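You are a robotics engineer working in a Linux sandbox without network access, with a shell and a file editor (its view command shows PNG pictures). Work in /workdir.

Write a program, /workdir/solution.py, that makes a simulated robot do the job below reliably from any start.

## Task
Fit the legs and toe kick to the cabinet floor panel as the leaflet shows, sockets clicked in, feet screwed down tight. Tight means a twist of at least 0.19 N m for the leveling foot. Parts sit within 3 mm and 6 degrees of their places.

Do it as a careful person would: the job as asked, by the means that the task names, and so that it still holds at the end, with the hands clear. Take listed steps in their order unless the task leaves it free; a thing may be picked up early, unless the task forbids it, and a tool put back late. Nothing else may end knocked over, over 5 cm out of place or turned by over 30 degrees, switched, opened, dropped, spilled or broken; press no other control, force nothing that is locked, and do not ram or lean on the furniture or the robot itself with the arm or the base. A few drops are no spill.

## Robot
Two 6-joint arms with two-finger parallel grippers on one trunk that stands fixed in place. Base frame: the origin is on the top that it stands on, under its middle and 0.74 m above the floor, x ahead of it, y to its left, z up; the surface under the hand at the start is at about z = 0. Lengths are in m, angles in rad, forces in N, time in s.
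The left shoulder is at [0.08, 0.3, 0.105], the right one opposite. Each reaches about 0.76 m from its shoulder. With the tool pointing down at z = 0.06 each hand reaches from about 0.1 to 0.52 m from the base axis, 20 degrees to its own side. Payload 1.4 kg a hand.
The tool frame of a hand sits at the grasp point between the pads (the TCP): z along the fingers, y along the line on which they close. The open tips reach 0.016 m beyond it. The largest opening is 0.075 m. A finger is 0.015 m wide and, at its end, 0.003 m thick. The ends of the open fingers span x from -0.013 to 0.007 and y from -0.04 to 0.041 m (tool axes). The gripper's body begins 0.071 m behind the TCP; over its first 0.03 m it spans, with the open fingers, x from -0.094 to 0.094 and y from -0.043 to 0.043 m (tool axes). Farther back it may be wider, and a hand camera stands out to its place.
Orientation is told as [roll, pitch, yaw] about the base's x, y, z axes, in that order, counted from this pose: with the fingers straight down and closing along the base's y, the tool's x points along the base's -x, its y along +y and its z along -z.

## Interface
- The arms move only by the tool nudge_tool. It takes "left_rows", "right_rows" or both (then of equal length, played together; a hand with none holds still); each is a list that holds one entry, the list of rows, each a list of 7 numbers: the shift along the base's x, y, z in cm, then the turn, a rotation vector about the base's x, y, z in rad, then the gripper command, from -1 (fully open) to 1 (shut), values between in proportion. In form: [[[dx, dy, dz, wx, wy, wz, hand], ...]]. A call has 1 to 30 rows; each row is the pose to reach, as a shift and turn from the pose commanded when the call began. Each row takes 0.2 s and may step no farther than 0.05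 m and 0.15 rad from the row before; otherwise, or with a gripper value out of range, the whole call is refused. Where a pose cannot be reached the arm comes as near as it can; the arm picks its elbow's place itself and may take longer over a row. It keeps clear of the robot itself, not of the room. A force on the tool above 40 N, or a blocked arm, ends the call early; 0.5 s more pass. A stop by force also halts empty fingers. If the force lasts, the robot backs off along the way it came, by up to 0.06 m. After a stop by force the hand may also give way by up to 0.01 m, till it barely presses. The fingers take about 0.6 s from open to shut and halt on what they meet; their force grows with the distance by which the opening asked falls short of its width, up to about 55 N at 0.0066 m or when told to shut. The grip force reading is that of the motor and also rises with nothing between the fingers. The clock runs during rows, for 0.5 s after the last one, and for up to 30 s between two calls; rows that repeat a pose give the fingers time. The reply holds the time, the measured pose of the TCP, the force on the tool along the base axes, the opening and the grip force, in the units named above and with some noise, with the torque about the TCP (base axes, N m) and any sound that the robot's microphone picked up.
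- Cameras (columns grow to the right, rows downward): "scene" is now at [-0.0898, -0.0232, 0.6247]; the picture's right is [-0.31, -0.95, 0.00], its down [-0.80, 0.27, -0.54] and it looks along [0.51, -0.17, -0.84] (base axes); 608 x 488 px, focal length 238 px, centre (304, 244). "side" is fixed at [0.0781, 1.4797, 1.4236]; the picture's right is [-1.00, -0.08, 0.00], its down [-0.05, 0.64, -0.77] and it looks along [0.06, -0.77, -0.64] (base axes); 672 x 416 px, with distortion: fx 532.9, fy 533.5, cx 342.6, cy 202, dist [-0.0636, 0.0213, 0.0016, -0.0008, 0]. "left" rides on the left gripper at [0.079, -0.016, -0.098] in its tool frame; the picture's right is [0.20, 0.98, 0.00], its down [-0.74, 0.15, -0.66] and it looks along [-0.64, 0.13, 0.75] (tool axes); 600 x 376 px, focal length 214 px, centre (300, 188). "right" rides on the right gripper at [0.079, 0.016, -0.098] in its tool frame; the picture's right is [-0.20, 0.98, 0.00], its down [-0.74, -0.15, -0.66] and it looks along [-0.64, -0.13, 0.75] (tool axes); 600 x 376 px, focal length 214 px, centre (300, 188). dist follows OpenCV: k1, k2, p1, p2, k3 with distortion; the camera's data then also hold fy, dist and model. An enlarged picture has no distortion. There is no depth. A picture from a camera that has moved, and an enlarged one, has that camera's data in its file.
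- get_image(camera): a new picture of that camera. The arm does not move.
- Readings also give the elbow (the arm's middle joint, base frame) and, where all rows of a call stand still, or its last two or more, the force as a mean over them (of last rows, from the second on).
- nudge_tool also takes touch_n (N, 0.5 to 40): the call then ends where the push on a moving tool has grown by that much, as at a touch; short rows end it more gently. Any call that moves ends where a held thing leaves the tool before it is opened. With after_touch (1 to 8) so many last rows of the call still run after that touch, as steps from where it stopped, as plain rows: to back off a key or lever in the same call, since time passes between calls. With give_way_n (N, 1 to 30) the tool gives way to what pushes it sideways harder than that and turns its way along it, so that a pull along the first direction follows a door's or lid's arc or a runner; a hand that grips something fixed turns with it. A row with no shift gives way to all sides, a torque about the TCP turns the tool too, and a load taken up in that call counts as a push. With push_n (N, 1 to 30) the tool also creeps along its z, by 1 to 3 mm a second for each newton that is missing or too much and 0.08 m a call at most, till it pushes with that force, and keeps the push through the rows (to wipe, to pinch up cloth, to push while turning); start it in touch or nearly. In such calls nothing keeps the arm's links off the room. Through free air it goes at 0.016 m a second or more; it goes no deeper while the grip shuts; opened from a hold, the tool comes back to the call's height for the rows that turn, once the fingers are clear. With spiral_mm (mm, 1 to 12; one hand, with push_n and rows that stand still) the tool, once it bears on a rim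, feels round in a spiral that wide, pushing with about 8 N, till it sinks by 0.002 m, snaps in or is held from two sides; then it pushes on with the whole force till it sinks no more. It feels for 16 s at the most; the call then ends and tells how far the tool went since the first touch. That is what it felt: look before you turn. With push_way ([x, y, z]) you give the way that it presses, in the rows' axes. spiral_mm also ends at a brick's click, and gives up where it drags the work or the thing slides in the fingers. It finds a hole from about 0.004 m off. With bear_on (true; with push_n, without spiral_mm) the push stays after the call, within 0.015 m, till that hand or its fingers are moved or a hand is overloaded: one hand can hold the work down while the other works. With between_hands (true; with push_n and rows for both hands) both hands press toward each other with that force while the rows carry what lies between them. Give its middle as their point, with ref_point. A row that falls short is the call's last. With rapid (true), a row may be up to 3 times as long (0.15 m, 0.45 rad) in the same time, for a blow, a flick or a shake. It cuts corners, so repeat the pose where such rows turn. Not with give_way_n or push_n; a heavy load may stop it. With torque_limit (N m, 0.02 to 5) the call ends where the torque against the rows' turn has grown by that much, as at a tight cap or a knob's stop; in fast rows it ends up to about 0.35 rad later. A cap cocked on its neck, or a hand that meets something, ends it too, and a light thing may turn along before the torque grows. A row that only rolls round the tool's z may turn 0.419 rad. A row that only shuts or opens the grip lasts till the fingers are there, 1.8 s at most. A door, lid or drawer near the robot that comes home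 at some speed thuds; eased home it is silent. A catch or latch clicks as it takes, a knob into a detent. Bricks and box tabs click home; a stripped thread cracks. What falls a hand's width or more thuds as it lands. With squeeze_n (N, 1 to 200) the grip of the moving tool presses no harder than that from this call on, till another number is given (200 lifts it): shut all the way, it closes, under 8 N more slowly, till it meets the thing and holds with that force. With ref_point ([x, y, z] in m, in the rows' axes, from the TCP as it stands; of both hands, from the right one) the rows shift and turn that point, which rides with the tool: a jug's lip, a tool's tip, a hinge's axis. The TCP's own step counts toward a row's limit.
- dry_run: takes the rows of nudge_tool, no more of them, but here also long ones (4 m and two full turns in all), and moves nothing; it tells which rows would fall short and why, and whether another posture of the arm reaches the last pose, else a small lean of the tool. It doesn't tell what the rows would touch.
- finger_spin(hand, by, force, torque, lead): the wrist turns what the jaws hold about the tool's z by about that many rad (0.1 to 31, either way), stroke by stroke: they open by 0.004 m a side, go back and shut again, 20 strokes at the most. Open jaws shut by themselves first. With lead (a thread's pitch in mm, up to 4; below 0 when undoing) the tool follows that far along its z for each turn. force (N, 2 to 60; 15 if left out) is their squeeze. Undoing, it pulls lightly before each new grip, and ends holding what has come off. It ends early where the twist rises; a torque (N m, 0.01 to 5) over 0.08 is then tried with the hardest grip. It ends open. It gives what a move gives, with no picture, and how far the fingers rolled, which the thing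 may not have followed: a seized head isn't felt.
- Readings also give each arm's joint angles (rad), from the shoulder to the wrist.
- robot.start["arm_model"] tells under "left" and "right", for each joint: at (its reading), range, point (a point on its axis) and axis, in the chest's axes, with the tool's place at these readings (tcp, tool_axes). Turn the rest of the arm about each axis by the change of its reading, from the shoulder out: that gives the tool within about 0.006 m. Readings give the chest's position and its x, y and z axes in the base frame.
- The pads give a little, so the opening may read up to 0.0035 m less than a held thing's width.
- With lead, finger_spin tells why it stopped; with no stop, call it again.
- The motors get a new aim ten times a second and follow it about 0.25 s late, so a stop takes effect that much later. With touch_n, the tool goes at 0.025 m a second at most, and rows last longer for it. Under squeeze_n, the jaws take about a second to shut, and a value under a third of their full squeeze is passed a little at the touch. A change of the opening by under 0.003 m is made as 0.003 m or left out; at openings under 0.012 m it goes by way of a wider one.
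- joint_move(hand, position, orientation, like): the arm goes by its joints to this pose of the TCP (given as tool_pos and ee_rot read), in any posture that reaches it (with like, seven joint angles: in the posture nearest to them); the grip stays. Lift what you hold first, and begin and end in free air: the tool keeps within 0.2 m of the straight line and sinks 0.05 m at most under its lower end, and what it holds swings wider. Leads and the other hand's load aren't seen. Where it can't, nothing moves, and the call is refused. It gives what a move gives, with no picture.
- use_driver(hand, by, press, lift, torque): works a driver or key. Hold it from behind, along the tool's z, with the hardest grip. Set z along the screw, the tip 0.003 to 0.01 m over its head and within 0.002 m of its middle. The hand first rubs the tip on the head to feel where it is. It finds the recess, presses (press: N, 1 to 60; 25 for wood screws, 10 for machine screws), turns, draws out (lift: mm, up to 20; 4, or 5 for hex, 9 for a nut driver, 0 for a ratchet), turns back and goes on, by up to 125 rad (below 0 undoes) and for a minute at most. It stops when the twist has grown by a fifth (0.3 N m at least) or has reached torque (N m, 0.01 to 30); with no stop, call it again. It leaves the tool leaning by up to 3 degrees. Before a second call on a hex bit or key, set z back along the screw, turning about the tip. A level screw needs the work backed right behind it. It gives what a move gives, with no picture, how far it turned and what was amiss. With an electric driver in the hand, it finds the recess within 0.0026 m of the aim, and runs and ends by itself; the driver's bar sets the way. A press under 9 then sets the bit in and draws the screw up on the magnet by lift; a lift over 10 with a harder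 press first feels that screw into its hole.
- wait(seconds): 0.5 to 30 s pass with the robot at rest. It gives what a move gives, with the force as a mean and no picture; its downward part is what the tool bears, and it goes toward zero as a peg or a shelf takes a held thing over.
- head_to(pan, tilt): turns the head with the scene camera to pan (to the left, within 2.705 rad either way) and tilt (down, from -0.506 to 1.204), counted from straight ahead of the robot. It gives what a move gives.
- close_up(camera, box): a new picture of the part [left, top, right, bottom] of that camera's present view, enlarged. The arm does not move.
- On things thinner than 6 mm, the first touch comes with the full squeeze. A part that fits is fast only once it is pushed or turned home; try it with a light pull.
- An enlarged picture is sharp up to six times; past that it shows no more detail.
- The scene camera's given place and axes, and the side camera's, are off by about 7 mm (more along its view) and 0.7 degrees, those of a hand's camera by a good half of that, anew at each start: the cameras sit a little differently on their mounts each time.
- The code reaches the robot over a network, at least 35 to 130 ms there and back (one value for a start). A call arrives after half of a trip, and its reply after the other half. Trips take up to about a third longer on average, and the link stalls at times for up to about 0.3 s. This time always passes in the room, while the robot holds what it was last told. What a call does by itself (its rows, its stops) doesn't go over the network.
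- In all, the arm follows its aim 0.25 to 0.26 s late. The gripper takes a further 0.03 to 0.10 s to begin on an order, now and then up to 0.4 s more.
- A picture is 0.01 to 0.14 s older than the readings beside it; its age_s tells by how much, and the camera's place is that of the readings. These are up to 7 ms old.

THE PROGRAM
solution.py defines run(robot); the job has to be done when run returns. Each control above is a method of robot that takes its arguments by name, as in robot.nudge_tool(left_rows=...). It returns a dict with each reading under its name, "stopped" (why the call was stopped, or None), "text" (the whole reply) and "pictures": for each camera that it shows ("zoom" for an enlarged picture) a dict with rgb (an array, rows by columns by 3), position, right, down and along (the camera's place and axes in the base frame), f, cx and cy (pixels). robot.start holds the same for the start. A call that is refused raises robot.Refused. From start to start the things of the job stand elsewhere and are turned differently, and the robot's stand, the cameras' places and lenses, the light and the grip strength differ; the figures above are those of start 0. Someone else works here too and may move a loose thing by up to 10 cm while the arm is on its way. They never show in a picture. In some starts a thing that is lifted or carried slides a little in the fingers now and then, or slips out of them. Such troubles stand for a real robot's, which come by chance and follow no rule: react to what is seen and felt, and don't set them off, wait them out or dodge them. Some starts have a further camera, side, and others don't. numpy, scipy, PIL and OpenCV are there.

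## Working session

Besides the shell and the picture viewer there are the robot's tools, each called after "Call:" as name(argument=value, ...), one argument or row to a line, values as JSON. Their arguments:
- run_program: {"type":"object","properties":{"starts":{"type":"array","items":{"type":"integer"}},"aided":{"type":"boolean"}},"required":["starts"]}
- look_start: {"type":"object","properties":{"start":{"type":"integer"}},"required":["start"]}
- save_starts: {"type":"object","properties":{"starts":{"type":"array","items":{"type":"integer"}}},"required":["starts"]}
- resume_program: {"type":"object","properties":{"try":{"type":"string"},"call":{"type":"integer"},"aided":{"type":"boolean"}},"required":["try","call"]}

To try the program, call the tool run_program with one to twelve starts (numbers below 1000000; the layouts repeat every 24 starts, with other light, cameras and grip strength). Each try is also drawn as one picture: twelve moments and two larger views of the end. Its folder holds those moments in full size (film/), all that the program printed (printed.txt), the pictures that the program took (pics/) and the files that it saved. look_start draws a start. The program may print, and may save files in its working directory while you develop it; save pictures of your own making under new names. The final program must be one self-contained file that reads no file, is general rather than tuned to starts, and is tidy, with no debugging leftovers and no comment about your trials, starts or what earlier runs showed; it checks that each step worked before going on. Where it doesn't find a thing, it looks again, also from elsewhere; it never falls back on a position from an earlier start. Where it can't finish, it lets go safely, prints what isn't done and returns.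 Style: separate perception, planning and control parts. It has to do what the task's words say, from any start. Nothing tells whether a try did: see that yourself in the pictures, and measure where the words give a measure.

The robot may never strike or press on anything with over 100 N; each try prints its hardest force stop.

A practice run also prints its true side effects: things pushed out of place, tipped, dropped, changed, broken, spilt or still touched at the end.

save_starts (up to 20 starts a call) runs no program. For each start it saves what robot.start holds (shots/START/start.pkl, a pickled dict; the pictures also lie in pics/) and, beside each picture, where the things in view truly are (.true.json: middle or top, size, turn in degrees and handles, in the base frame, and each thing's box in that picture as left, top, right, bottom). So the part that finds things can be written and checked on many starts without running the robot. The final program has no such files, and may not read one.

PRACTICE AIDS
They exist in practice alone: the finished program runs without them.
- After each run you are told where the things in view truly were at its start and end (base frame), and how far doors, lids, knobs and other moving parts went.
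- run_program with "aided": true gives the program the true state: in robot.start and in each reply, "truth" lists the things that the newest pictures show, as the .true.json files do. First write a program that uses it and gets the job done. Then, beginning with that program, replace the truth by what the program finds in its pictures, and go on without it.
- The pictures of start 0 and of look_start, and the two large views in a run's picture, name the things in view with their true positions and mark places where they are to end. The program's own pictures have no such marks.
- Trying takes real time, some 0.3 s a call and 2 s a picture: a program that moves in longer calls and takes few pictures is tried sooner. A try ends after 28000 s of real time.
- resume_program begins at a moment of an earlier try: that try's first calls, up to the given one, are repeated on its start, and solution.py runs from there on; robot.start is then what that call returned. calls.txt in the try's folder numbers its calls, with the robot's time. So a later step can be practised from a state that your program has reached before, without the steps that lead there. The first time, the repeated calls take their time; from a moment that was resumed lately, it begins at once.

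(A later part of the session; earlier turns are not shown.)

```bash
cd /workdir; ls; wc -l src/*.py; cat build.sh
```

```text
build.sh
dev
mont.py
pics
runs
shots
show.sh
solution.py
src
src_bak_0
src_bak_1
src_bak_2
start0
tab.py
   225 src/10_geometry.py
   156 src/20_parts.py
    79 src/30_kinematics.py
   273 src/40_vision.py
   201 src/50_filter.py
   301 src/55_scene.py
   174 src/60_planning.py
   210 src/65_grips.py
   168 src/70_control.py
   170 src/75_joints.py
   406 src/80_job.py
  2363 total
#!/bin/bash
# ./build.sh [final]
cd /workdir
if [ "$1" = final ]; then cat src/*.py | grep -v '#DEV' > solution.py; else cat src/*.py dev/hooks.py $1 > solution.py; fi
python -c "import ast;ast.parse(open('solution.py').read())" && wc -l solution.py
```

```bash
cd /workdir; cat src/80_job.py
```

```text
# ======================================================================================
# The job
# ======================================================================================

class Seat:
    """Where a part belongs: on the panel at this offset, or at this offset from the part in another seat.

    It slides in by the depth, of which the lead-in is tried without feeling, and is pushed home with these forces.
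    """

    def __init__(self, kind, offset, depth, under=None, lead_in=7 * MM, forces=(12, 20), clicks=False):
        self.kind, self.offset, self.depth, self.under, self.lead_in = kind, offset, depth, under, lead_in
        self.forces, self.clicks, self.part, self.done = forces, clicks, None, False
        self.guided = X if kind is BOARD else X + Y

    @property
    def on_panel(self):
        return self.offset if self.under is None else self.under.part.pose.value @ self.offset

    def holds(self, off):
        """Whether a part that is off its place by this step counts as fitted.  The board's weight tips it outward."""
        if self.kind is BOARD:
            return np.all(abs(off) < np.r_[np.array([4, 1.6, 6]) * MM, np.array([2, 6, 1.5]) * DEG])
        turned_away = self.kind is CLIP and abs(off[5]) > 3.5 * DEG
        return self.clicks or length(off[:3]) < 2.5 * MM and length(off[3:5]) < 4 * DEG and not turned_away


def leaflet_seats():
    """The seats in the leaflet's order."""
    thread_top = POST_SHOULDER + THREAD_LENGTH
    sockets = [Seat(SOCKET, shift(*hole, PANEL_TOP - SOCKET_SPIGOT), SOCKET_SPIGOT, lead_in=2.5 * MM,
                    forces=(28, 33, 37), clicks=True) for hole in HOLES]
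    clips = [Seat(CLIP, shift(*hole, FLANGE_TOP), BARREL, lead_in=2.5 * MM) for hole in HOLES[:2]]
    posts = [Seat(POST, shift(z=SOCKET_FLANGE_TOP), BARREL, socket) for socket in sockets]
    board = Seat(BOARD, shift(HOLES[0][0] + CLIP_SLOT, 0, FLANGE_TOP + CLIP_FLOOR), CLIP_HEIGHT - CLIP_FLOOR, forces=(8, 12))
    feet = [Seat(FOOT, shift(z=thread_top), POST_HEIGHT - thread_top, post, forces=(7, 12)) for post in posts]
    return sockets + clips + posts + [board] + feet


class Job:
    def __init__(self, robot):
        self.robot, self.scene, self.seats = robot, Scene(robot.start), leaflet_seats()
        self.arms = {hand: Arm(robot, self.scene, hand) for hand in HANDS}
        self.carry, self.unsearched = None, np.ones(len(CELLS))
        for hand in HANDS:
            view = View(self.scene, hand, robot.start["pictures"][hand])
            view.calibrate_mount()
        self.picture = view.picture

    # ---- finding things

    def observe(self, arm, subject=None):
        """Takes a wide picture, refits what is known and looks for the rest.  Returns what was seen."""
        scene, view = self.scene, arm.look()
        seen = view.track_all(subject)
        for thing in seen:
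            if thing is scene.panel and 2 <= thing.misses < 5:
                thing.loosen(9 * thing.leeway())
            elif thing.misses >= 2 and not thing.fitted and not thing.held:
                note("FORGET", thing.kind.name, thing.frame[:3, 3])  #DEV
                thing.forget()
        if scene.missing():
            self.unsearched[view.find_missing()] *= 0.2
        return seen

    def go_to_viewpoint(self, options):
        """Takes a hand to the best of these viewpoints that it can get to, and returns its arm."""
        for _, hand, posture in sorted(options, key=lambda option: -option[0])[:6]:
            arm = self.arms[hand]
            self.scene.viewpoints[hand] = self.scene.viewpoints[hand][-5:] + [posture]
            with contextlib.suppress(Setback):
                self.make_way(arm)
                arm.travel(posture, extra=[(UNSEEN, pose())], opening=None if arm.load else MAX_OPENING)
                return arm
            arm.get_clear()
        raise Setback("no hand gets to a viewpoint")

    def look_over(self, wanted):
        """Observes with the hand that can see the most of the cells that it is wanted for."""
        options = [viewpoints_on_cells(self.scene, hand, self.picture, cells) for hand, cells in wanted.items()]
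        return self.observe(self.go_to_viewpoint(itertools.chain(*options)))

    def look_at_ends(self, board):
        """Only its ends tell where the board is along its length.  Returns whether it was seen."""
        along, seen = np.r_[board.pose.value[:3, 1], 0, 0, 0], []
        board.loosen(np.outer(along, along) * (4 * MM) ** 2)
        for turn in (0, np.pi):
            options = [viewpoints_on_end(self.scene, hand, self.picture, board.frame @ spin(turn)) for hand in HANDS]
            if any(options):
                arm = self.go_to_viewpoint(itertools.chain(*options))
                self.observe(arm, board)
            if any(options) and board.known:
                view = arm.look(zoom_on=apply(board.frame @ spin(turn), BOARD_END.corners))
                seen.append(view.track_all(board)[board])
        return any(seen)

    def survey(self, enough, tries):
        """Looks over the table from ever new viewpoints till enough() is known."""
        reach = {hand: length(CELLS[:, :2] - self.scene.arms[hand].chain.base) for hand in HANDS}
        shared = np.all([distance < 0.55 for distance in reach.values()], axis=0)
        ahead = np.clip(0.3 + CELLS[:, 0] / 0.15, 0.1, 1) * np.clip((0.75 - abs(CELLS[:, 1])) / 0.3, 0, 1)
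        self.unsearched[:] = 1.0
        for _ in range(tries):
            if enough():
                return
            wanted = ahead * (1.0 + shared) * self.unsearched * self.scene.likely_cells()
            while self.scene.glimpses:
                thing, frame = self.scene.glimpses.popitem()
                wanted += 8.0 * (not thing.known) * (abs(thing.shape.distance(apply(inverse(frame), CELLS))) < 0.05)
            self.look_over({hand: wanted * (reach[hand] < 0.6) for hand in HANDS})
            note_scene(self.scene)  #DEV

    def calibrate(self):
        """Finds the panel and has each hand look at it from several sides, which tells the errors of both arms."""
        panel, untaught = self.scene.panel, self.scene.estimate.save()
        self.survey(lambda: panel.known, 12)
        seen = []
        for hand in 3 * HANDS:
            if panel.known:
                on_panel = PANEL.shape.distance(apply(inverse(panel.frame), CELLS)) < 0.02
                seen.append(self.look_over({hand: 1.0 * on_panel}).get(panel))
        note("calibrated", seen)  #DEV
        self.scene.calibrated = seen.count(True) >= 4 and seen.count(False) <= 1
        if not self.scene.calibrated:
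            panel.forget()
            self.scene.estimate.restore(untaught)
            raise Setback("the panel can't be found")

    def take_stock(self):
        """Finds everything before a hand goes low, since what isn't known can't be kept clear of."""
        self.survey(lambda: not self.scene.missing(), 14)
        if self.scene.missing():
            raise Setback(f"the {self.scene.missing()[0].kind.name} can't be found")

    def inspect(self, arm, thing, closely=True):
        """Looks at a part that the hand is about to take."""
        seen = self.observe(arm, thing).get(thing, False)
        if thing.known and (closely or seen is False):
            view = arm.look(zoom_on=apply(thing.frame, thing.kind.shape.corners))
            seen = view.track(thing) or seen
            if seen and thing.kind in (SOCKET, CLIP):
                view.find_spin(thing)
        if seen is False and not thing.fitted:
            thing.forget()
            raise Setback(f"the {thing.kind.name} is not where it was")
        if thing.kind is CLIP and not thing.spin_known:
            raise Setback(f"the picture doesn't tell how the {thing.kind.name} is turned")

    def look_at_load(self, arm):
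        """Refits the held part, which may have slid in the fingers, and what lies below it."""
        thing = arm.load
        thing.loosen(0.12 ** 2 * thing.leeway())
        wide = self.observe(arm, thing)
        corners = apply(thing.frame, thing.shape.corners)
        view = arm.look(zoom_on=np.vstack([corners, corners - 0.03 * Z]))
        if (view.track_all(thing)[thing] or wide[thing]) is False and not view.track(thing, leeway=2.5):
            raise Setback(f"the {thing.kind.name} doesn't sit in the fingers as it did")
        if not thing.spin_known:
            view.find_spin(thing)
        if not thing.spin_known:
            raise Setback(f"the picture doesn't tell how the {thing.kind.name} is turned")
        if wide.get(self.scene.panel) is False:
            raise Setback("the panel is not where it was")

    # ---- carrying

    def park(self, arm):
        side = np.sign(arm.chain.base[1])
        posture = arm.model.postures(tool_over(arm.model, side * 50 * DEG, 0.2, 0.2, 20 * DEG))
        if length(arm.model.angles - posture) > 0.1:
            arm.travel(posture, extra=[(UNSEEN, pose())])

    def make_way(self, arm):
        self.park(next(other for other in self.arms.values() if other is not arm))

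    def vetted(self, kind, planner, *arguments):
        """Plans anew till the robot agrees that it can get to the plan's poses."""
        for _ in range(25):
            plan = planner(self.scene, *arguments)
            if plan is None:
                break
            if all(self.arms[plan.hand].can_reach(tool, kind.rise) for tool in plan.tools):
                return plan
        raise Unreachable(f"no hand can do this with the {kind.name}")

    def pick(self, carry):
        arm, thing, kind = self.arms[carry.hand], carry.thing, carry.thing.kind
        if kind is BOARD and thing.in_stand and not self.look_at_ends(thing):
            thing.forget()
            raise Setback(f"the {kind.name} is not where it was")
        self.make_way(arm)
        arm.travel(arm.postures(raised(thing.frame @ carry.grip, kind.rise)), opening=jaw_opening(kind))
        self.inspect(arm, thing)
        carry = self.vetted(kind, plan_carry, carry.hand, thing, carry.goal, carry.final)
        hover = raised(thing.frame @ carry.grip, kind.rise)
        if length(difference(hover, arm.model.frame) * np.repeat([1, 0.05], 3)) > 0.012:
            arm.travel(arm.postures(hover))
        arm.descend(raised(thing.frame @ carry.grip, 0.5 * kind.rise), 0.5 * kind.rise)
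        self.inspect(arm, thing, closely=False)
        for _ in range(3):
            miss = arm.descend(thing.frame @ carry.grip, 0.5 * kind.rise)
            note("pick miss", 1e3 * miss, 1e3 * arm.trail)  #DEV
            if length(miss[:2]) < 1.5 * MM and abs(miss[2]) < 2 * MM or miss[2] > 0.01:
                break
        if length(miss[:3]) > 5 * MM:
            raise Setback(f"the fingers don't get round the {kind.name}")
        arm.set_grip(1.0)
        note("gripped", arm.model.opening, kind.width)  #DEV
        if not arm.holds(kind):
            thing.loosen(thing.leeway())
            raise Setback(f"the fingers missed the {kind.name}")
        if thing.in_stand:
            self.scene.empty_stands.append((STANDS[kind], thing.frame))
        thing.put(arm.model, centred(inverse(arm.model.frame) @ thing.frame, kind), np.zeros((6, 6)))
        thing.loosen(0.35 ** 2 * thing.leeway() + variances([0.4 * MM] * 3, [0.8 * DEG] * 3))
        arm.load, self.carry = thing, carry
        arm.rise(kind.rise + 3 * MM)

    def bring_over(self, arm, goal):
        """Brings the held part over the pose that goal() gives.  Returns the turn with which it is to go there."""
        thing = arm.load
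        self.make_way(arm)
        if not thing.spin_known:
            self.look_at_load(arm)
        carry = self.vetted(thing.kind, plan_carry, arm.hand, thing, goal())
        turn = inverse(goal()) @ carry.goal
        arm.travel(arm.postures(raised(carry.goal, thing.kind.rise) @ carry.grip))
        self.look_at_load(arm)
        return turn

    def let_go(self, arm, parent, frame, spread):
        thing = arm.load
        arm.load = self.carry = None
        thing.put(parent, frame, spread)
        arm.set_grip(grip_command(jaw_opening(thing.kind)))
        arm.rise(thing.kind.rise + 3 * MM)

    def set_down(self, arm, stop):
        thing = arm.load
        turn = self.bring_over(arm, lambda: stop)
        arm.descend(raised(stop @ turn, 8 * MM) @ inverse(thing.pose.value))
        arm.descend(raised(stop @ turn, -3 * MM) @ inverse(thing.pose.value), free=False)
        self.let_go(arm, None, shift(*thing.frame[:2, 3], stop[2, 3]) @ spin(heading(thing.frame)), lying(1.5 * MM, 2 * DEG))

    def drag(self, plan):
        arm, clip = self.arms[plan.hand], plan.thing
        self.make_way(arm)
        arm.set_grip(grip_command(plan.OPENING))
        arm.travel(arm.postures(raised(plan.tools[0], CLIP.rise)))
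        self.inspect(arm, clip)
        tool = pose(plan.tools[0][:3, :3], (clip.frame @ plan.grip)[:3, 3])
        arm.descend(raised(tool, 0.02))
        arm.descend(tool)
        arm.move(shift(*1.25 * plan.run) @ tool, pace=0.005)
        clip.put(None, shift(*plan.run) @ clip.frame, lying(6 * MM, 2 * DEG))
        clip.spin_known = False
        arm.move(shift(*plan.run) @ tool)
        arm.rise(CLIP.rise)
        self.inspect(arm, clip)

    # ---- assembling

    def fetch(self, seat):
        """Gets a part for the seat into a hand that can bring it there."""
        scene = self.scene
        for _ in range(6):
            if self.carry and self.carry.final:
                return
            if self.carry:
                self.set_down(self.arms[self.carry.hand], self.carry.goal)
            self.survey(lambda: scene.panel.known and scene.loose(seat.kind), 14)
            if not (scene.panel.known and scene.loose(seat.kind)):
                raise Setback(f"the {seat.kind.name if scene.panel.known else 'panel'} can't be found")
            goal = scene.panel.frame @ seat.on_panel
            in_the_way = [thing for thing in scene.loose(seat.kind) if length(thing.frame[:2, 3] - goal[:2, 3]) < 0.045]
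            try:
                carry = self.vetted(seat.kind, plan_fitting, in_the_way or scene.loose(seat.kind), goal)
            except Unreachable:
                for thing in scene.loose(seat.kind):
                    thing.forget()
                raise
            if isinstance(carry, Drag):
                note("DRAG", carry.hand, carry.thing.frame[:3, 3], carry.run, carry.cost, rotvec(carry.tools[0][:3, :3] @ TOOL_DOWN) / DEG)  #DEV
                self.drag(carry)
                continue
            note("CARRY", carry.hand, seat.kind.name, carry.thing.frame[:3, 3], carry.goal[:3, 3], carry.final, carry.cost, rotvec(carry.grip[:3, :3] @ TOOL_DOWN) / DEG)  #DEV
            self.pick(carry)
        raise Setback(f"the {seat.kind.name} gets no nearer to its place")

    def fit(self, seat):
        panel = self.scene.panel
        self.fetch(seat)
        arm, thing = self.arms[self.carry.hand], self.carry.thing
        self.survey(lambda: panel.known, 14)
        turn = self.bring_over(arm, lambda: panel.frame @ seat.on_panel)
        Joint(arm, seat, turn, lambda: self.look_at_load(arm)).make()
        place, thing.fitted, seat.part = seat.on_panel @ turn, True, thing
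        if thing.kind is BOARD:
            tipped = nudged(place, np.r_[-1 * MM * Z, 3 * DEG * Y])
            self.let_go(arm, panel, tipped, variances(0.7 * MM, 0, 0.7 * MM, 0.2 * DEG, 1.5 * DEG, 0.2 * DEG))
        else:
            self.let_go(arm, panel, place, variances([0.5 * MM] * 3, [0.5 * DEG] * 2, 2 * DEG))
        self.check(arm, seat)

    def check(self, arm, seat):
        """Looks whether a part that was let go sits in its place."""
        thing = seat.part
        if thing.kind is BOARD:
            self.look_at_ends(thing)
        else:
            self.inspect(arm, thing, closely=thing.kind is CLIP)
        places = seat.on_panel @ spin(np.arange(0, 2 * np.pi - 1e-6, thing.kind.period))
        off = min(difference(thing.pose.value, places), key=lambda step: abs(step[5]))
        note("FITTED", thing.kind.name, 1e3 * off)  #DEV
        if not seat.holds(off):
            thing.fitted, seat.part = False, None
            raise Setback(f"the {thing.kind.name} doesn't sit in its place")

    def screw_down(self, seat):
        foot = seat.part
        foot.pose.value = shift(*foot.pose.value[:3, 3])
        strokes = self.vetted(FOOT, plan_strokes, foot)
        arm = self.arms[strokes.hand]
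        thread = Thread(arm, foot, strokes)
        self.make_way(arm)
        arm.travel(arm.postures(raised(thread.tools(0.0), 0.02)), opening=thread.GAP)
        self.inspect(arm, foot, closely=False)
        arm.move(thread.tools(0.0))
        thread.tighten()
        arm.rise(0.022)

    def recover(self, put_down):
        """After a setback: gets each hand clear, and finds out whether it still holds its part."""
        for arm in self.arms.values():
            if arm.load and not arm.holds(arm.load.kind):
                note("LOST", arm.load.kind.name, arm.model.opening)  #DEV
                arm.load.forget()
                arm.load = self.carry = None
            if not arm.load and arm.grip > 0.9:
                arm.set_grip(grip_command(arm.model.opening + 0.02))
            arm.trail = USUAL_TRAIL
            arm.get_clear()
            if arm.load and put_down and arm.load.kind is not BOARD:
                self.carry = self.vetted(arm.load.kind, plan_putting_down, arm.hand, arm.load)

    def persist(self, step, attempts=10):
        """Tries a step till it works, ever more ready to try it another way.  Returns whether it did."""
        stuck = False
        for attempt in range(attempts):
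            try:
                if attempt:
                    self.recover(put_down=stuck or attempt % 3 == 0)
                self.scene.whim = 0.5 * attempt
                checkpoint(self)  #DEV
                step()
                return True
            except (Setback, self.robot.Refused, ArithmeticError, LookupError, TypeError, ValueError, cv2.error) as setback:
                note("SETBACK", setback, "" if isinstance(setback, Setback) else __import__("traceback").format_exc())  #DEV
                print(f"Setback: {str(setback)[:90]}")
                stuck = isinstance(setback, Unreachable) and not stuck
        return False

    def complete(self, seat):
        if seat.part is None:
            self.fit(seat)
        if seat.kind is FOOT:
            self.screw_down(seat)
        seat.done = True

    def assemble(self):
        if not self.persist(self.calibrate, 4):
            return
        self.persist(self.take_stock, 4)
        for seat in self.seats:
            if not self.persist(lambda: self.complete(seat)):
                return

    def withdraw(self):
        """Puts down what a hand still holds, and takes both hands away."""
        self.recover(put_down=True)
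        if self.carry and not self.carry.final:
            self.set_down(self.arms[self.carry.hand], self.carry.goal)
        for arm in self.arms.values():
            self.park(arm)


def centred(frame, kind):
    """The pose in the tool's frame that a part takes when the closing pads square and centre it."""
    if kind is BOARD:
        normal = frame[:3, 0] * np.sign(frame[1, 0])
        turn = np.cross(normal, Y)
    else:
        turn = np.cross(frame[:3, 2], frame[:3, 2] * (1, 0, 1))
    held_at = apply(frame, kind.grip_height * Z)[0] * (1, 0, 1)
    return pose(rot(turn) @ frame[:3, :3], held_at) @ shift(z=-kind.grip_height)


def run(robot):
    robot = Logged(robot)  #DEV
    job = Job(robot)
    job.assemble()
    job.persist(job.withdraw, 4)
    undone = [seat.kind.name for seat in job.seats if not seat.done]
    print("Not fitted: " + ", ".join(undone) if undone else "All parts are fitted and the feet are tight.")
```

```bash
cd /workdir; cat src/70_control.py src/75_joints.py
```

```text
# ======================================================================================
# Control: one arm
# ======================================================================================

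USUAL_TRAIL = np.r_[3 * MM * Z, 0, 0, 0]
TRAIL_STEP = np.repeat([8 * MM, 1.5 * DEG], 3)


class Arm:
    """Moves one arm.  Its joints are springs with friction: they trail their aims, and push as far as these lead."""

    STIFFNESS = np.array([80, 80, 80, 10, 10, 10])
    SHAKE = np.outer([1, 0, -0.8, 0, 0.6, 0, -0.4, 0], [0.010, 0, 0, 0, 0.018, 0.016])

    def __init__(self, robot, scene, hand):
        self.robot, self.scene, self.hand, self.model = robot, scene, hand, scene.arms[hand]
        self.chain, self.aim = self.model.chain, self.model.angles
        self.grip, self.load, self.heard, self.adrift = -1.0, None, "", False
        self.trail, self.twist = USUAL_TRAIL, 0.0

    def take(self, reply):
        rotation = Rotation.from_euler("xyz", reply[self.hand + "_ee_rot"]).as_matrix() @ TOOL_DOWN
        self.model.read(self.chain.backward(pose(rotation, reply[self.hand + "_tool_pos"])))
        self.model.opening, self.twist = reply[self.hand + "_width"], reply[self.hand + "_ft_torque"][2]
        self.heard += " ".join(line for line in reply["text"].splitlines() if line.startswith("heard"))
        self.reply = reply  #DEV

    def rows(self, aims):
        steps = difference(self.chain.forward(aims), self.chain.forward(self.aim)) * np.repeat([100, 1], 3)
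        return {self.hand + "_rows": [np.c_[steps, np.full(len(steps), self.grip)].tolist()]}

    def can_reach(self, tool, rise):
        """Asks the robot, where the hand gets near its body, whether it will come down to this pose and push there."""
        postures = self.model.postures(raised(tool, np.array([0, -0.02, rise])))
        space = Space(self.scene, self.hand, MAX_OPENING, alone=True)
        for posture in postures[space.own_gap(*arm_spheres(self.model, postures, space.on_tool)) < 0.025]:
            if "no clear posture" in self.robot.dry_run(**self.rows(np.linspace(self.aim, posture, 9)[1:]))["text"]:
                self.scene.refusals[self.hand].append(postures[0])
                note("REFUSED", self.hand, tool[:3, 3], postures[0])  #DEV
                return False
        return True

    def send(self, aims, grip=None):
        """Plays a row for each aim, and more where the step to it is too long."""
        aims, self.grip = self.spaced(aims, 0.045, at_least=1), self.grip if grip is None else grip
        for batch in np.array_split(aims, 1 + (len(aims) - 1) // 30):
            reply = self.robot.nudge_tool(**self.rows(batch))
            self.take(reply)
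            note_move(self, None)  #DEV
            short = re.search(r"out of reach.*?\(row (\d+): (.*?);", reply["text"])
            if reply["stopped"]:
                self.aim, self.adrift = self.model.angles, False
                raise Stopped(reply["stopped"])
            if short:
                self.aim, self.adrift = np.vstack([self.aim, batch])[int(short[1]) - 1:][:2].mean(axis=0), True
                self.scene.refusals[self.hand].append(self.model.angles)
                raise Stopped(short[2])
            self.aim = batch[-1]

    def anchor(self):
        """Rows count from the pose last commanded.  After one fell short that is unknown, so this commands one outright."""
        angles, tool = self.model.angles, self.chain.forward(self.model.angles)
        orientation = Rotation.from_matrix(tool[:3, :3] @ TOOL_DOWN).as_euler("xyz")
        with contextlib.suppress(self.robot.Refused):
            self.take(self.robot.joint_move(hand=self.hand, position=tool[:3, 3].tolist(),
                                            orientation=orientation.tolist(), like=np.insert(angles, 2, 0.0).tolist()))
            self.aim, self.adrift = angles, False
            note_move(self, "ANCHOR")  #DEV

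    def spaced(self, aims, pace, at_least=0):
        """Aims along straight moves of the joints through these, with the tool going at most so far in a row."""
        fine = np.vstack([self.aim] + [np.linspace(a, b, 9)[1:] for a, b in zip([self.aim, *aims], aims)])
        tools = self.chain.forward(fine)
        steps = difference(tools[1:], tools[:-1])
        rows = np.maximum(length(steps[:, :3]) / pace, length(steps[:, 3:]) / 0.135).reshape(-1, 8) + 1e-9
        if at_least:
            rows *= np.ceil(rows.sum(axis=1, keepdims=True)) / rows.sum(axis=1, keepdims=True)
        rows = np.r_[0, np.cumsum(rows)]
        marks = np.linspace(0, rows[-1], 1 + max(1, int(np.ceil(rows[-1] - 1e-6))))[1:]
        return np.transpose([np.interp(marks, rows, joint) for joint in fine.T])

    def postures(self, tools):
        postures = self.model.postures(tools)
        if not np.isfinite(postures).all() or self.chain.slack(postures).min() < -0.1:
            raise Setback("out of reach")
        return postures

    def travel(self, goal, extra=(), opening=None):
        """Goes round the obstacles to a posture."""
        width = max(self.model.opening, opening or 0)
        for via in Space(self.scene, self.hand, width, self.load, extra=extra).path(goal, self.scene.random):
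            self.send(self.spaced([via], 0.035), None if opening is None else grip_command(opening))
        if self.adrift:
            self.anchor()

    def move(self, tool, pace=0.015):
        """Moves the tool straight to a pose."""
        start = self.model.frame
        step = difference(tool, start)
        shares = np.linspace(0, 1, 2 + int(length(step[:3]) / 0.015 + length(step[3:]) / 0.2))[1:]
        self.send(self.spaced(self.postures(nudged(start, np.outer(shares, step))), pace))

    def rise(self, height):
        self.move(raised(self.model.frame, height))

    def get_clear(self):
        """Rises, as far as the arm can, till the hand and its load are off everything."""
        heights = np.arange(0, 0.081, 0.008)
        postures = self.model.postures(raised(self.model.frame, heights))
        gaps = Space(self.scene, self.hand, self.model.opening, self.load, alone=True).clearances(postures).min(axis=1)
        reachable = np.minimum.accumulate(self.chain.slack(postures)) > 0
        best = np.argmax(np.minimum(gaps, 0.012) * reachable + reachable + (gaps < 0.012) * 0.01 * heights)
        if best:
            self.rise(heights[best] + 2 * MM)

    def descend(self, tool, height=0.02, free=True):
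        """Comes straight down on a pose from so high above it, and returns by how much it missed.

        A fading shake at the top frees the joints that hardly turn on the way down.  If the way is free, how far
        the tool trails is learnt for the next time.
        """
        aimed = nudged(tool, -self.trail)
        way = self.postures(raised(aimed, np.linspace(height, 0, 2 + int(height / 0.008))))
        below = (aimed[2, 3] + height - self.model.frame[2, 3]) > 0.008
        lift = [self.postures(raised(self.model.frame, 0.008))] if below else []
        self.send(np.vstack([*lift, way[0], way[0] + self.SHAKE, way[1:]]))
        miss = difference(self.model.frame, tool)
        learnt = free * np.clip(np.repeat([0.7, 0.5], 3) * miss, -TRAIL_STEP, TRAIL_STEP)
        self.trail = np.clip(self.trail + learnt, -2 * TRAIL_STEP, 2 * TRAIL_STEP)
        return miss

    def lower(self, tool):
        """Carries a downward stroke on to a pose."""
        heights = np.linspace(self.model.frame[2, 3] - tool[2, 3], 0, 5)[1:]
        self.send(self.postures(raised(nudged(tool, -self.trail), heights)))

    def pushing(self, tools, force, sideways=np.zeros(3)):
        """Aims at which the tool, held at these poses, pushes down with this force and so much sideways."""
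        postures = self.postures(tools)
        tool, axes, joints = self.chain.frames(postures)
        levers = np.cross(axes, apply(tool, [self.load.pose.value[:3, 3] if self.load else PAD]) - joints)
        push = sideways - np.multiply.outer(force, Z)
        return postures + (levers @ push[..., None])[..., 0] / self.STIFFNESS

    def holds(self, kind):
        return -5 * MM < self.model.opening - kind.width < 2.5 * MM

    def set_grip(self, command):
        self.send(np.array([self.aim] * 2), command)

    def look(self, zoom_on=None):
        """A picture from this hand's camera; enlarged, if points in the room are given to zoom on."""
        if zoom_on is None:
            return View(self.scene, self.hand, self.robot.get_image(camera=self.hand)["pictures"][self.hand])
        whole = self.robot.start["pictures"][self.hand]
        size = np.array(whole["rgb"].shape[1::-1])
        points = apply(inverse(self.model.frame @ self.model.mount.value), zoom_on)
        pixels = points[:, :2] / points[:, 2:] * whole["f"] + (whole["cx"], whole["cy"])
        half = size / 2 * np.clip(((np.ptp(pixels, axis=0) + 20) / size).max(), 0.3, 1.0)
        middle = np.clip((pixels.min(axis=0) + pixels.max(axis=0)) / 2, half, size - half)
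        box = np.r_[middle - half, middle + half].astype(int).tolist()
        return View(self.scene, self.hand, self.robot.close_up(camera=self.hand, box=box)["pictures"]["zoom"])


def grip_command(opening):
    return float(np.clip(1 - 2 * opening / MAX_OPENING, -1, 1))


# ======================================================================================
# Control: making the joints
# ======================================================================================

JOLT = variances(0.3 * MM, 0.3 * MM, 0, 0, 0, 0.1 * DEG)


class Joint:
    """Puts the part that an arm holds over a seat into it."""

    BEATS = np.arange(24)
    SWELL = np.r_[np.linspace(0.2, 1, 20), 0.8, 0.4, 0, 0]
    STIR = 2.6 * SWELL[:, None] * np.c_[np.cos(1.05 * BEATS), np.sin(1.05 * BEATS), 0 * BEATS]
    WAG = 2.5 * DEG * SWELL * np.sin(0.65 * BEATS)

    def __init__(self, arm, seat, turn, look):
        self.arm, self.part, self.seat, self.turn, self.look = arm, arm.load, seat, turn, look

    @property
    def home(self):
        return self.arm.scene.panel.frame @ self.seat.on_panel @ self.turn

    @property
    def height(self):
        return self.part.frame[2, 3] - self.home[2, 3]

    @property
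    def offset(self):
        return (self.part.frame[:3, 3] - self.home[:3, 3]) * (1, 1, 0)

    @property
    def sunk(self):
        note("   at", 1e3 * difference(self.part.frame, raised(self.home, self.seat.depth)))  #DEV
        return self.seat.depth - self.height

    def tool(self, height, offset=np.zeros(3), turn=0.0):
        """The tool's poses with the part so high over its place, and shifted and turned."""
        steps = np.broadcast_arrays(offset + np.multiply.outer(height, Z), np.multiply.outer(turn, Z))
        return nudged(self.home, np.concatenate(steps, axis=-1)) @ inverse(self.part.pose.value)

    def rehearse(self):
        """Makes the downward stroke just short of the rim till the arm hits its mark, and looks from there."""
        for _ in range(3):
            miss = self.arm.descend(self.tool(self.seat.depth + 6 * MM))
            if length(miss[:2]) < 1.1 * MM and abs(miss[2]) < 1.5 * MM:
                break
        self.look()

    def stir(self, offset, force):
        self.arm.send(self.arm.pushing(self.tool(self.height - 1 * MM, offset, self.WAG), force, self.STIR))
        self.arm.scene.panel.loosen(4 * JOLT)

    def enter(self, aside):
        """Sets the part on the opening and, unless it sinks in at once, stirs it about there under a light push."""
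        arm = self.arm
        arm.descend(self.tool(self.seat.depth - self.seat.lead_in, aside), self.seat.lead_in + 0.02, free=False)
        arm.scene.panel.loosen(JOLT)
        if self.sunk < 4.8 * MM:
            arm.send(arm.pushing(self.tool(self.height - np.array([0, 1, 2, 2]) * MM, self.offset), np.array([3, 5, 5, 5])))
        if self.sunk < 3.8 * MM:
            self.stir(aside, 5.0)
        return self.sunk > 2.4 * MM

    def line_up(self):
        """The clips leave the board free along its length: it is eased up and down till it is right there too."""
        for _ in range(4):
            if abs(self.offset @ self.home[:3, 1]) > 0.8 * MM and self.height < 6 * MM:
                self.arm.descend(self.tool(3 * MM), 0.010)
                self.arm.lower(self.tool(0.0))
                note("   lined up", 1e3 * self.offset)  #DEV

    def press(self, force):
        arm = self.arm
        arm.heard = ""
        with contextlib.suppress(Stopped):
            arm.lower(self.tool(0.0))
            arm.send(arm.pushing(self.tool(np.zeros(8)), force * np.array([2, 4, 6, 7, 8, 8, 8, 8]) / 8))
            arm.send(arm.pushing(self.tool(np.zeros(3)), force * np.array([3, 2, 1]) / 4))
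        arm.send(arm.postures(self.tool(np.zeros(2), self.offset)))
        note("   pushed", force, 1e3 * difference(self.part.frame, self.home), arm.heard)  #DEV

    def push_home(self):
        """Pushes the part ever harder, as long as it is in its opening.  Returns whether it went home."""
        for force in self.seat.forces:
            self.press(force)
            if "snap" in self.arm.heard if self.seat.clicks else self.height < 3.5 * MM:
                return True
            self.look()
            if length(self.offset * self.seat.guided) > 3 * MM or self.sunk < 2 * MM:
                break
            if self.height < 1.3 * MM and lean(self.part.frame) < 3 * DEG:
                return True
            self.stir(np.zeros(3), 6.0)
        return False

    def make(self):
        for attempt in range(5):
            self.rehearse()
            if self.enter(attempt * 0.35 * MM * (spin(2.4 * attempt) @ np.r_[X, 0])[:3]) and self.push_home():
                return self.line_up() if self.part.kind is BOARD else None
            self.arm.rise(self.sunk + 0.012)
            if self.arm.adrift:
                self.arm.anchor()
            self.look()
        raise Setback(f"the {self.part.kind.name} doesn't go in")


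class Thread:
    """Screws a foot down its stud stroke by stroke, in short steps near the end, till the wrist feels it tight."""

    TIGHT = 0.28
    GAP = 0.072

    def __init__(self, arm, foot, strokes):
        self.arm, self.foot, self.grip, self.sweep = arm, foot, strokes.grip, strokes.sweep
        self.running, self.strained = [0.12], 0.0

    @property
    def height(self):
        return self.foot.pose.value[2, 3] - (FLANGE_TOP + POST_SHOULDER)

    def tools(self, angles):
        """The tool's poses so far into a stroke."""
        upright = pose(self.arm.scene.panel.frame[:3, :3], self.foot.frame[:3, 3])
        return upright @ spin(-angles) @ self.grip

    def turn(self, start, end):
        """Turns the gripped foot on, and returns by how much the twist exceeds that of a running thread."""
        angles = np.linspace(start, end, 1 + int(np.ceil((end - start) / 0.13)))[1:]
        self.arm.send(self.arm.pushing(raised(self.tools(angles), -angles * THREAD_PITCH / (2 * np.pi)), 2.0))
        excess = self.arm.twist - np.median(self.running)
        if excess < 0.1:
            self.running.append(self.arm.twist)
        self.strained = self.strained + end - start if excess > 0.7 * self.TIGHT else 0.0
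        note("   turned", round(end, 2), "h %.1f" % (1e3 * self.height), self.arm.twist, round(excess, 2), self.arm.heard)  #DEV
        return excess

    def stroke(self):
        """Returns the angle that the foot was turned by, and whether it is tight."""
        far = self.height - self.sweep * THREAD_PITCH / (2 * np.pi) > 1.5 * MM
        angle, step = 0.0, self.sweep if far else 0.2
        while angle < self.sweep - 1e-6:
            start, angle = angle, min(self.sweep, angle + step)
            excess = self.turn(start, angle)
            if excess > self.TIGHT or self.strained > 0.5:
                return angle, True
            step = float(np.clip(self.TIGHT + 0.03 - excess, 0.06, 0.2))
        return angle, False

    def tighten(self):
        arm = self.arm
        for _ in range(int(45 / self.sweep)):
            arm.set_grip(1.0)
            if not arm.holds(FOOT):
                raise Setback("the fingers missed the foot")
            angle, tight = self.stroke()
            arm.send(arm.postures(self.tools(np.array([angle] * 2))), grip_command(self.GAP))
            self.foot.pose.value = raised(self.foot.pose.value, -angle * THREAD_PITCH / (2 * np.pi))
            self.foot.loosen(variances(0.2 * MM, 0.2 * MM, 0.7 * MM, 0, 0, 0))
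            arm.scene.panel.loosen(JOLT)
            arm.send(arm.spaced(arm.postures(self.tools(np.linspace(angle, 0, 9))), 0.035))
            arm.look().track_all()
            note("   foot", tight, 1e3 * self.height)  #DEV
            if tight and self.height < 3 * MM:
                return
            if tight:
                raise Setback("the foot jams before it is down")
        raise Setback("the foot doesn't get tight")
```

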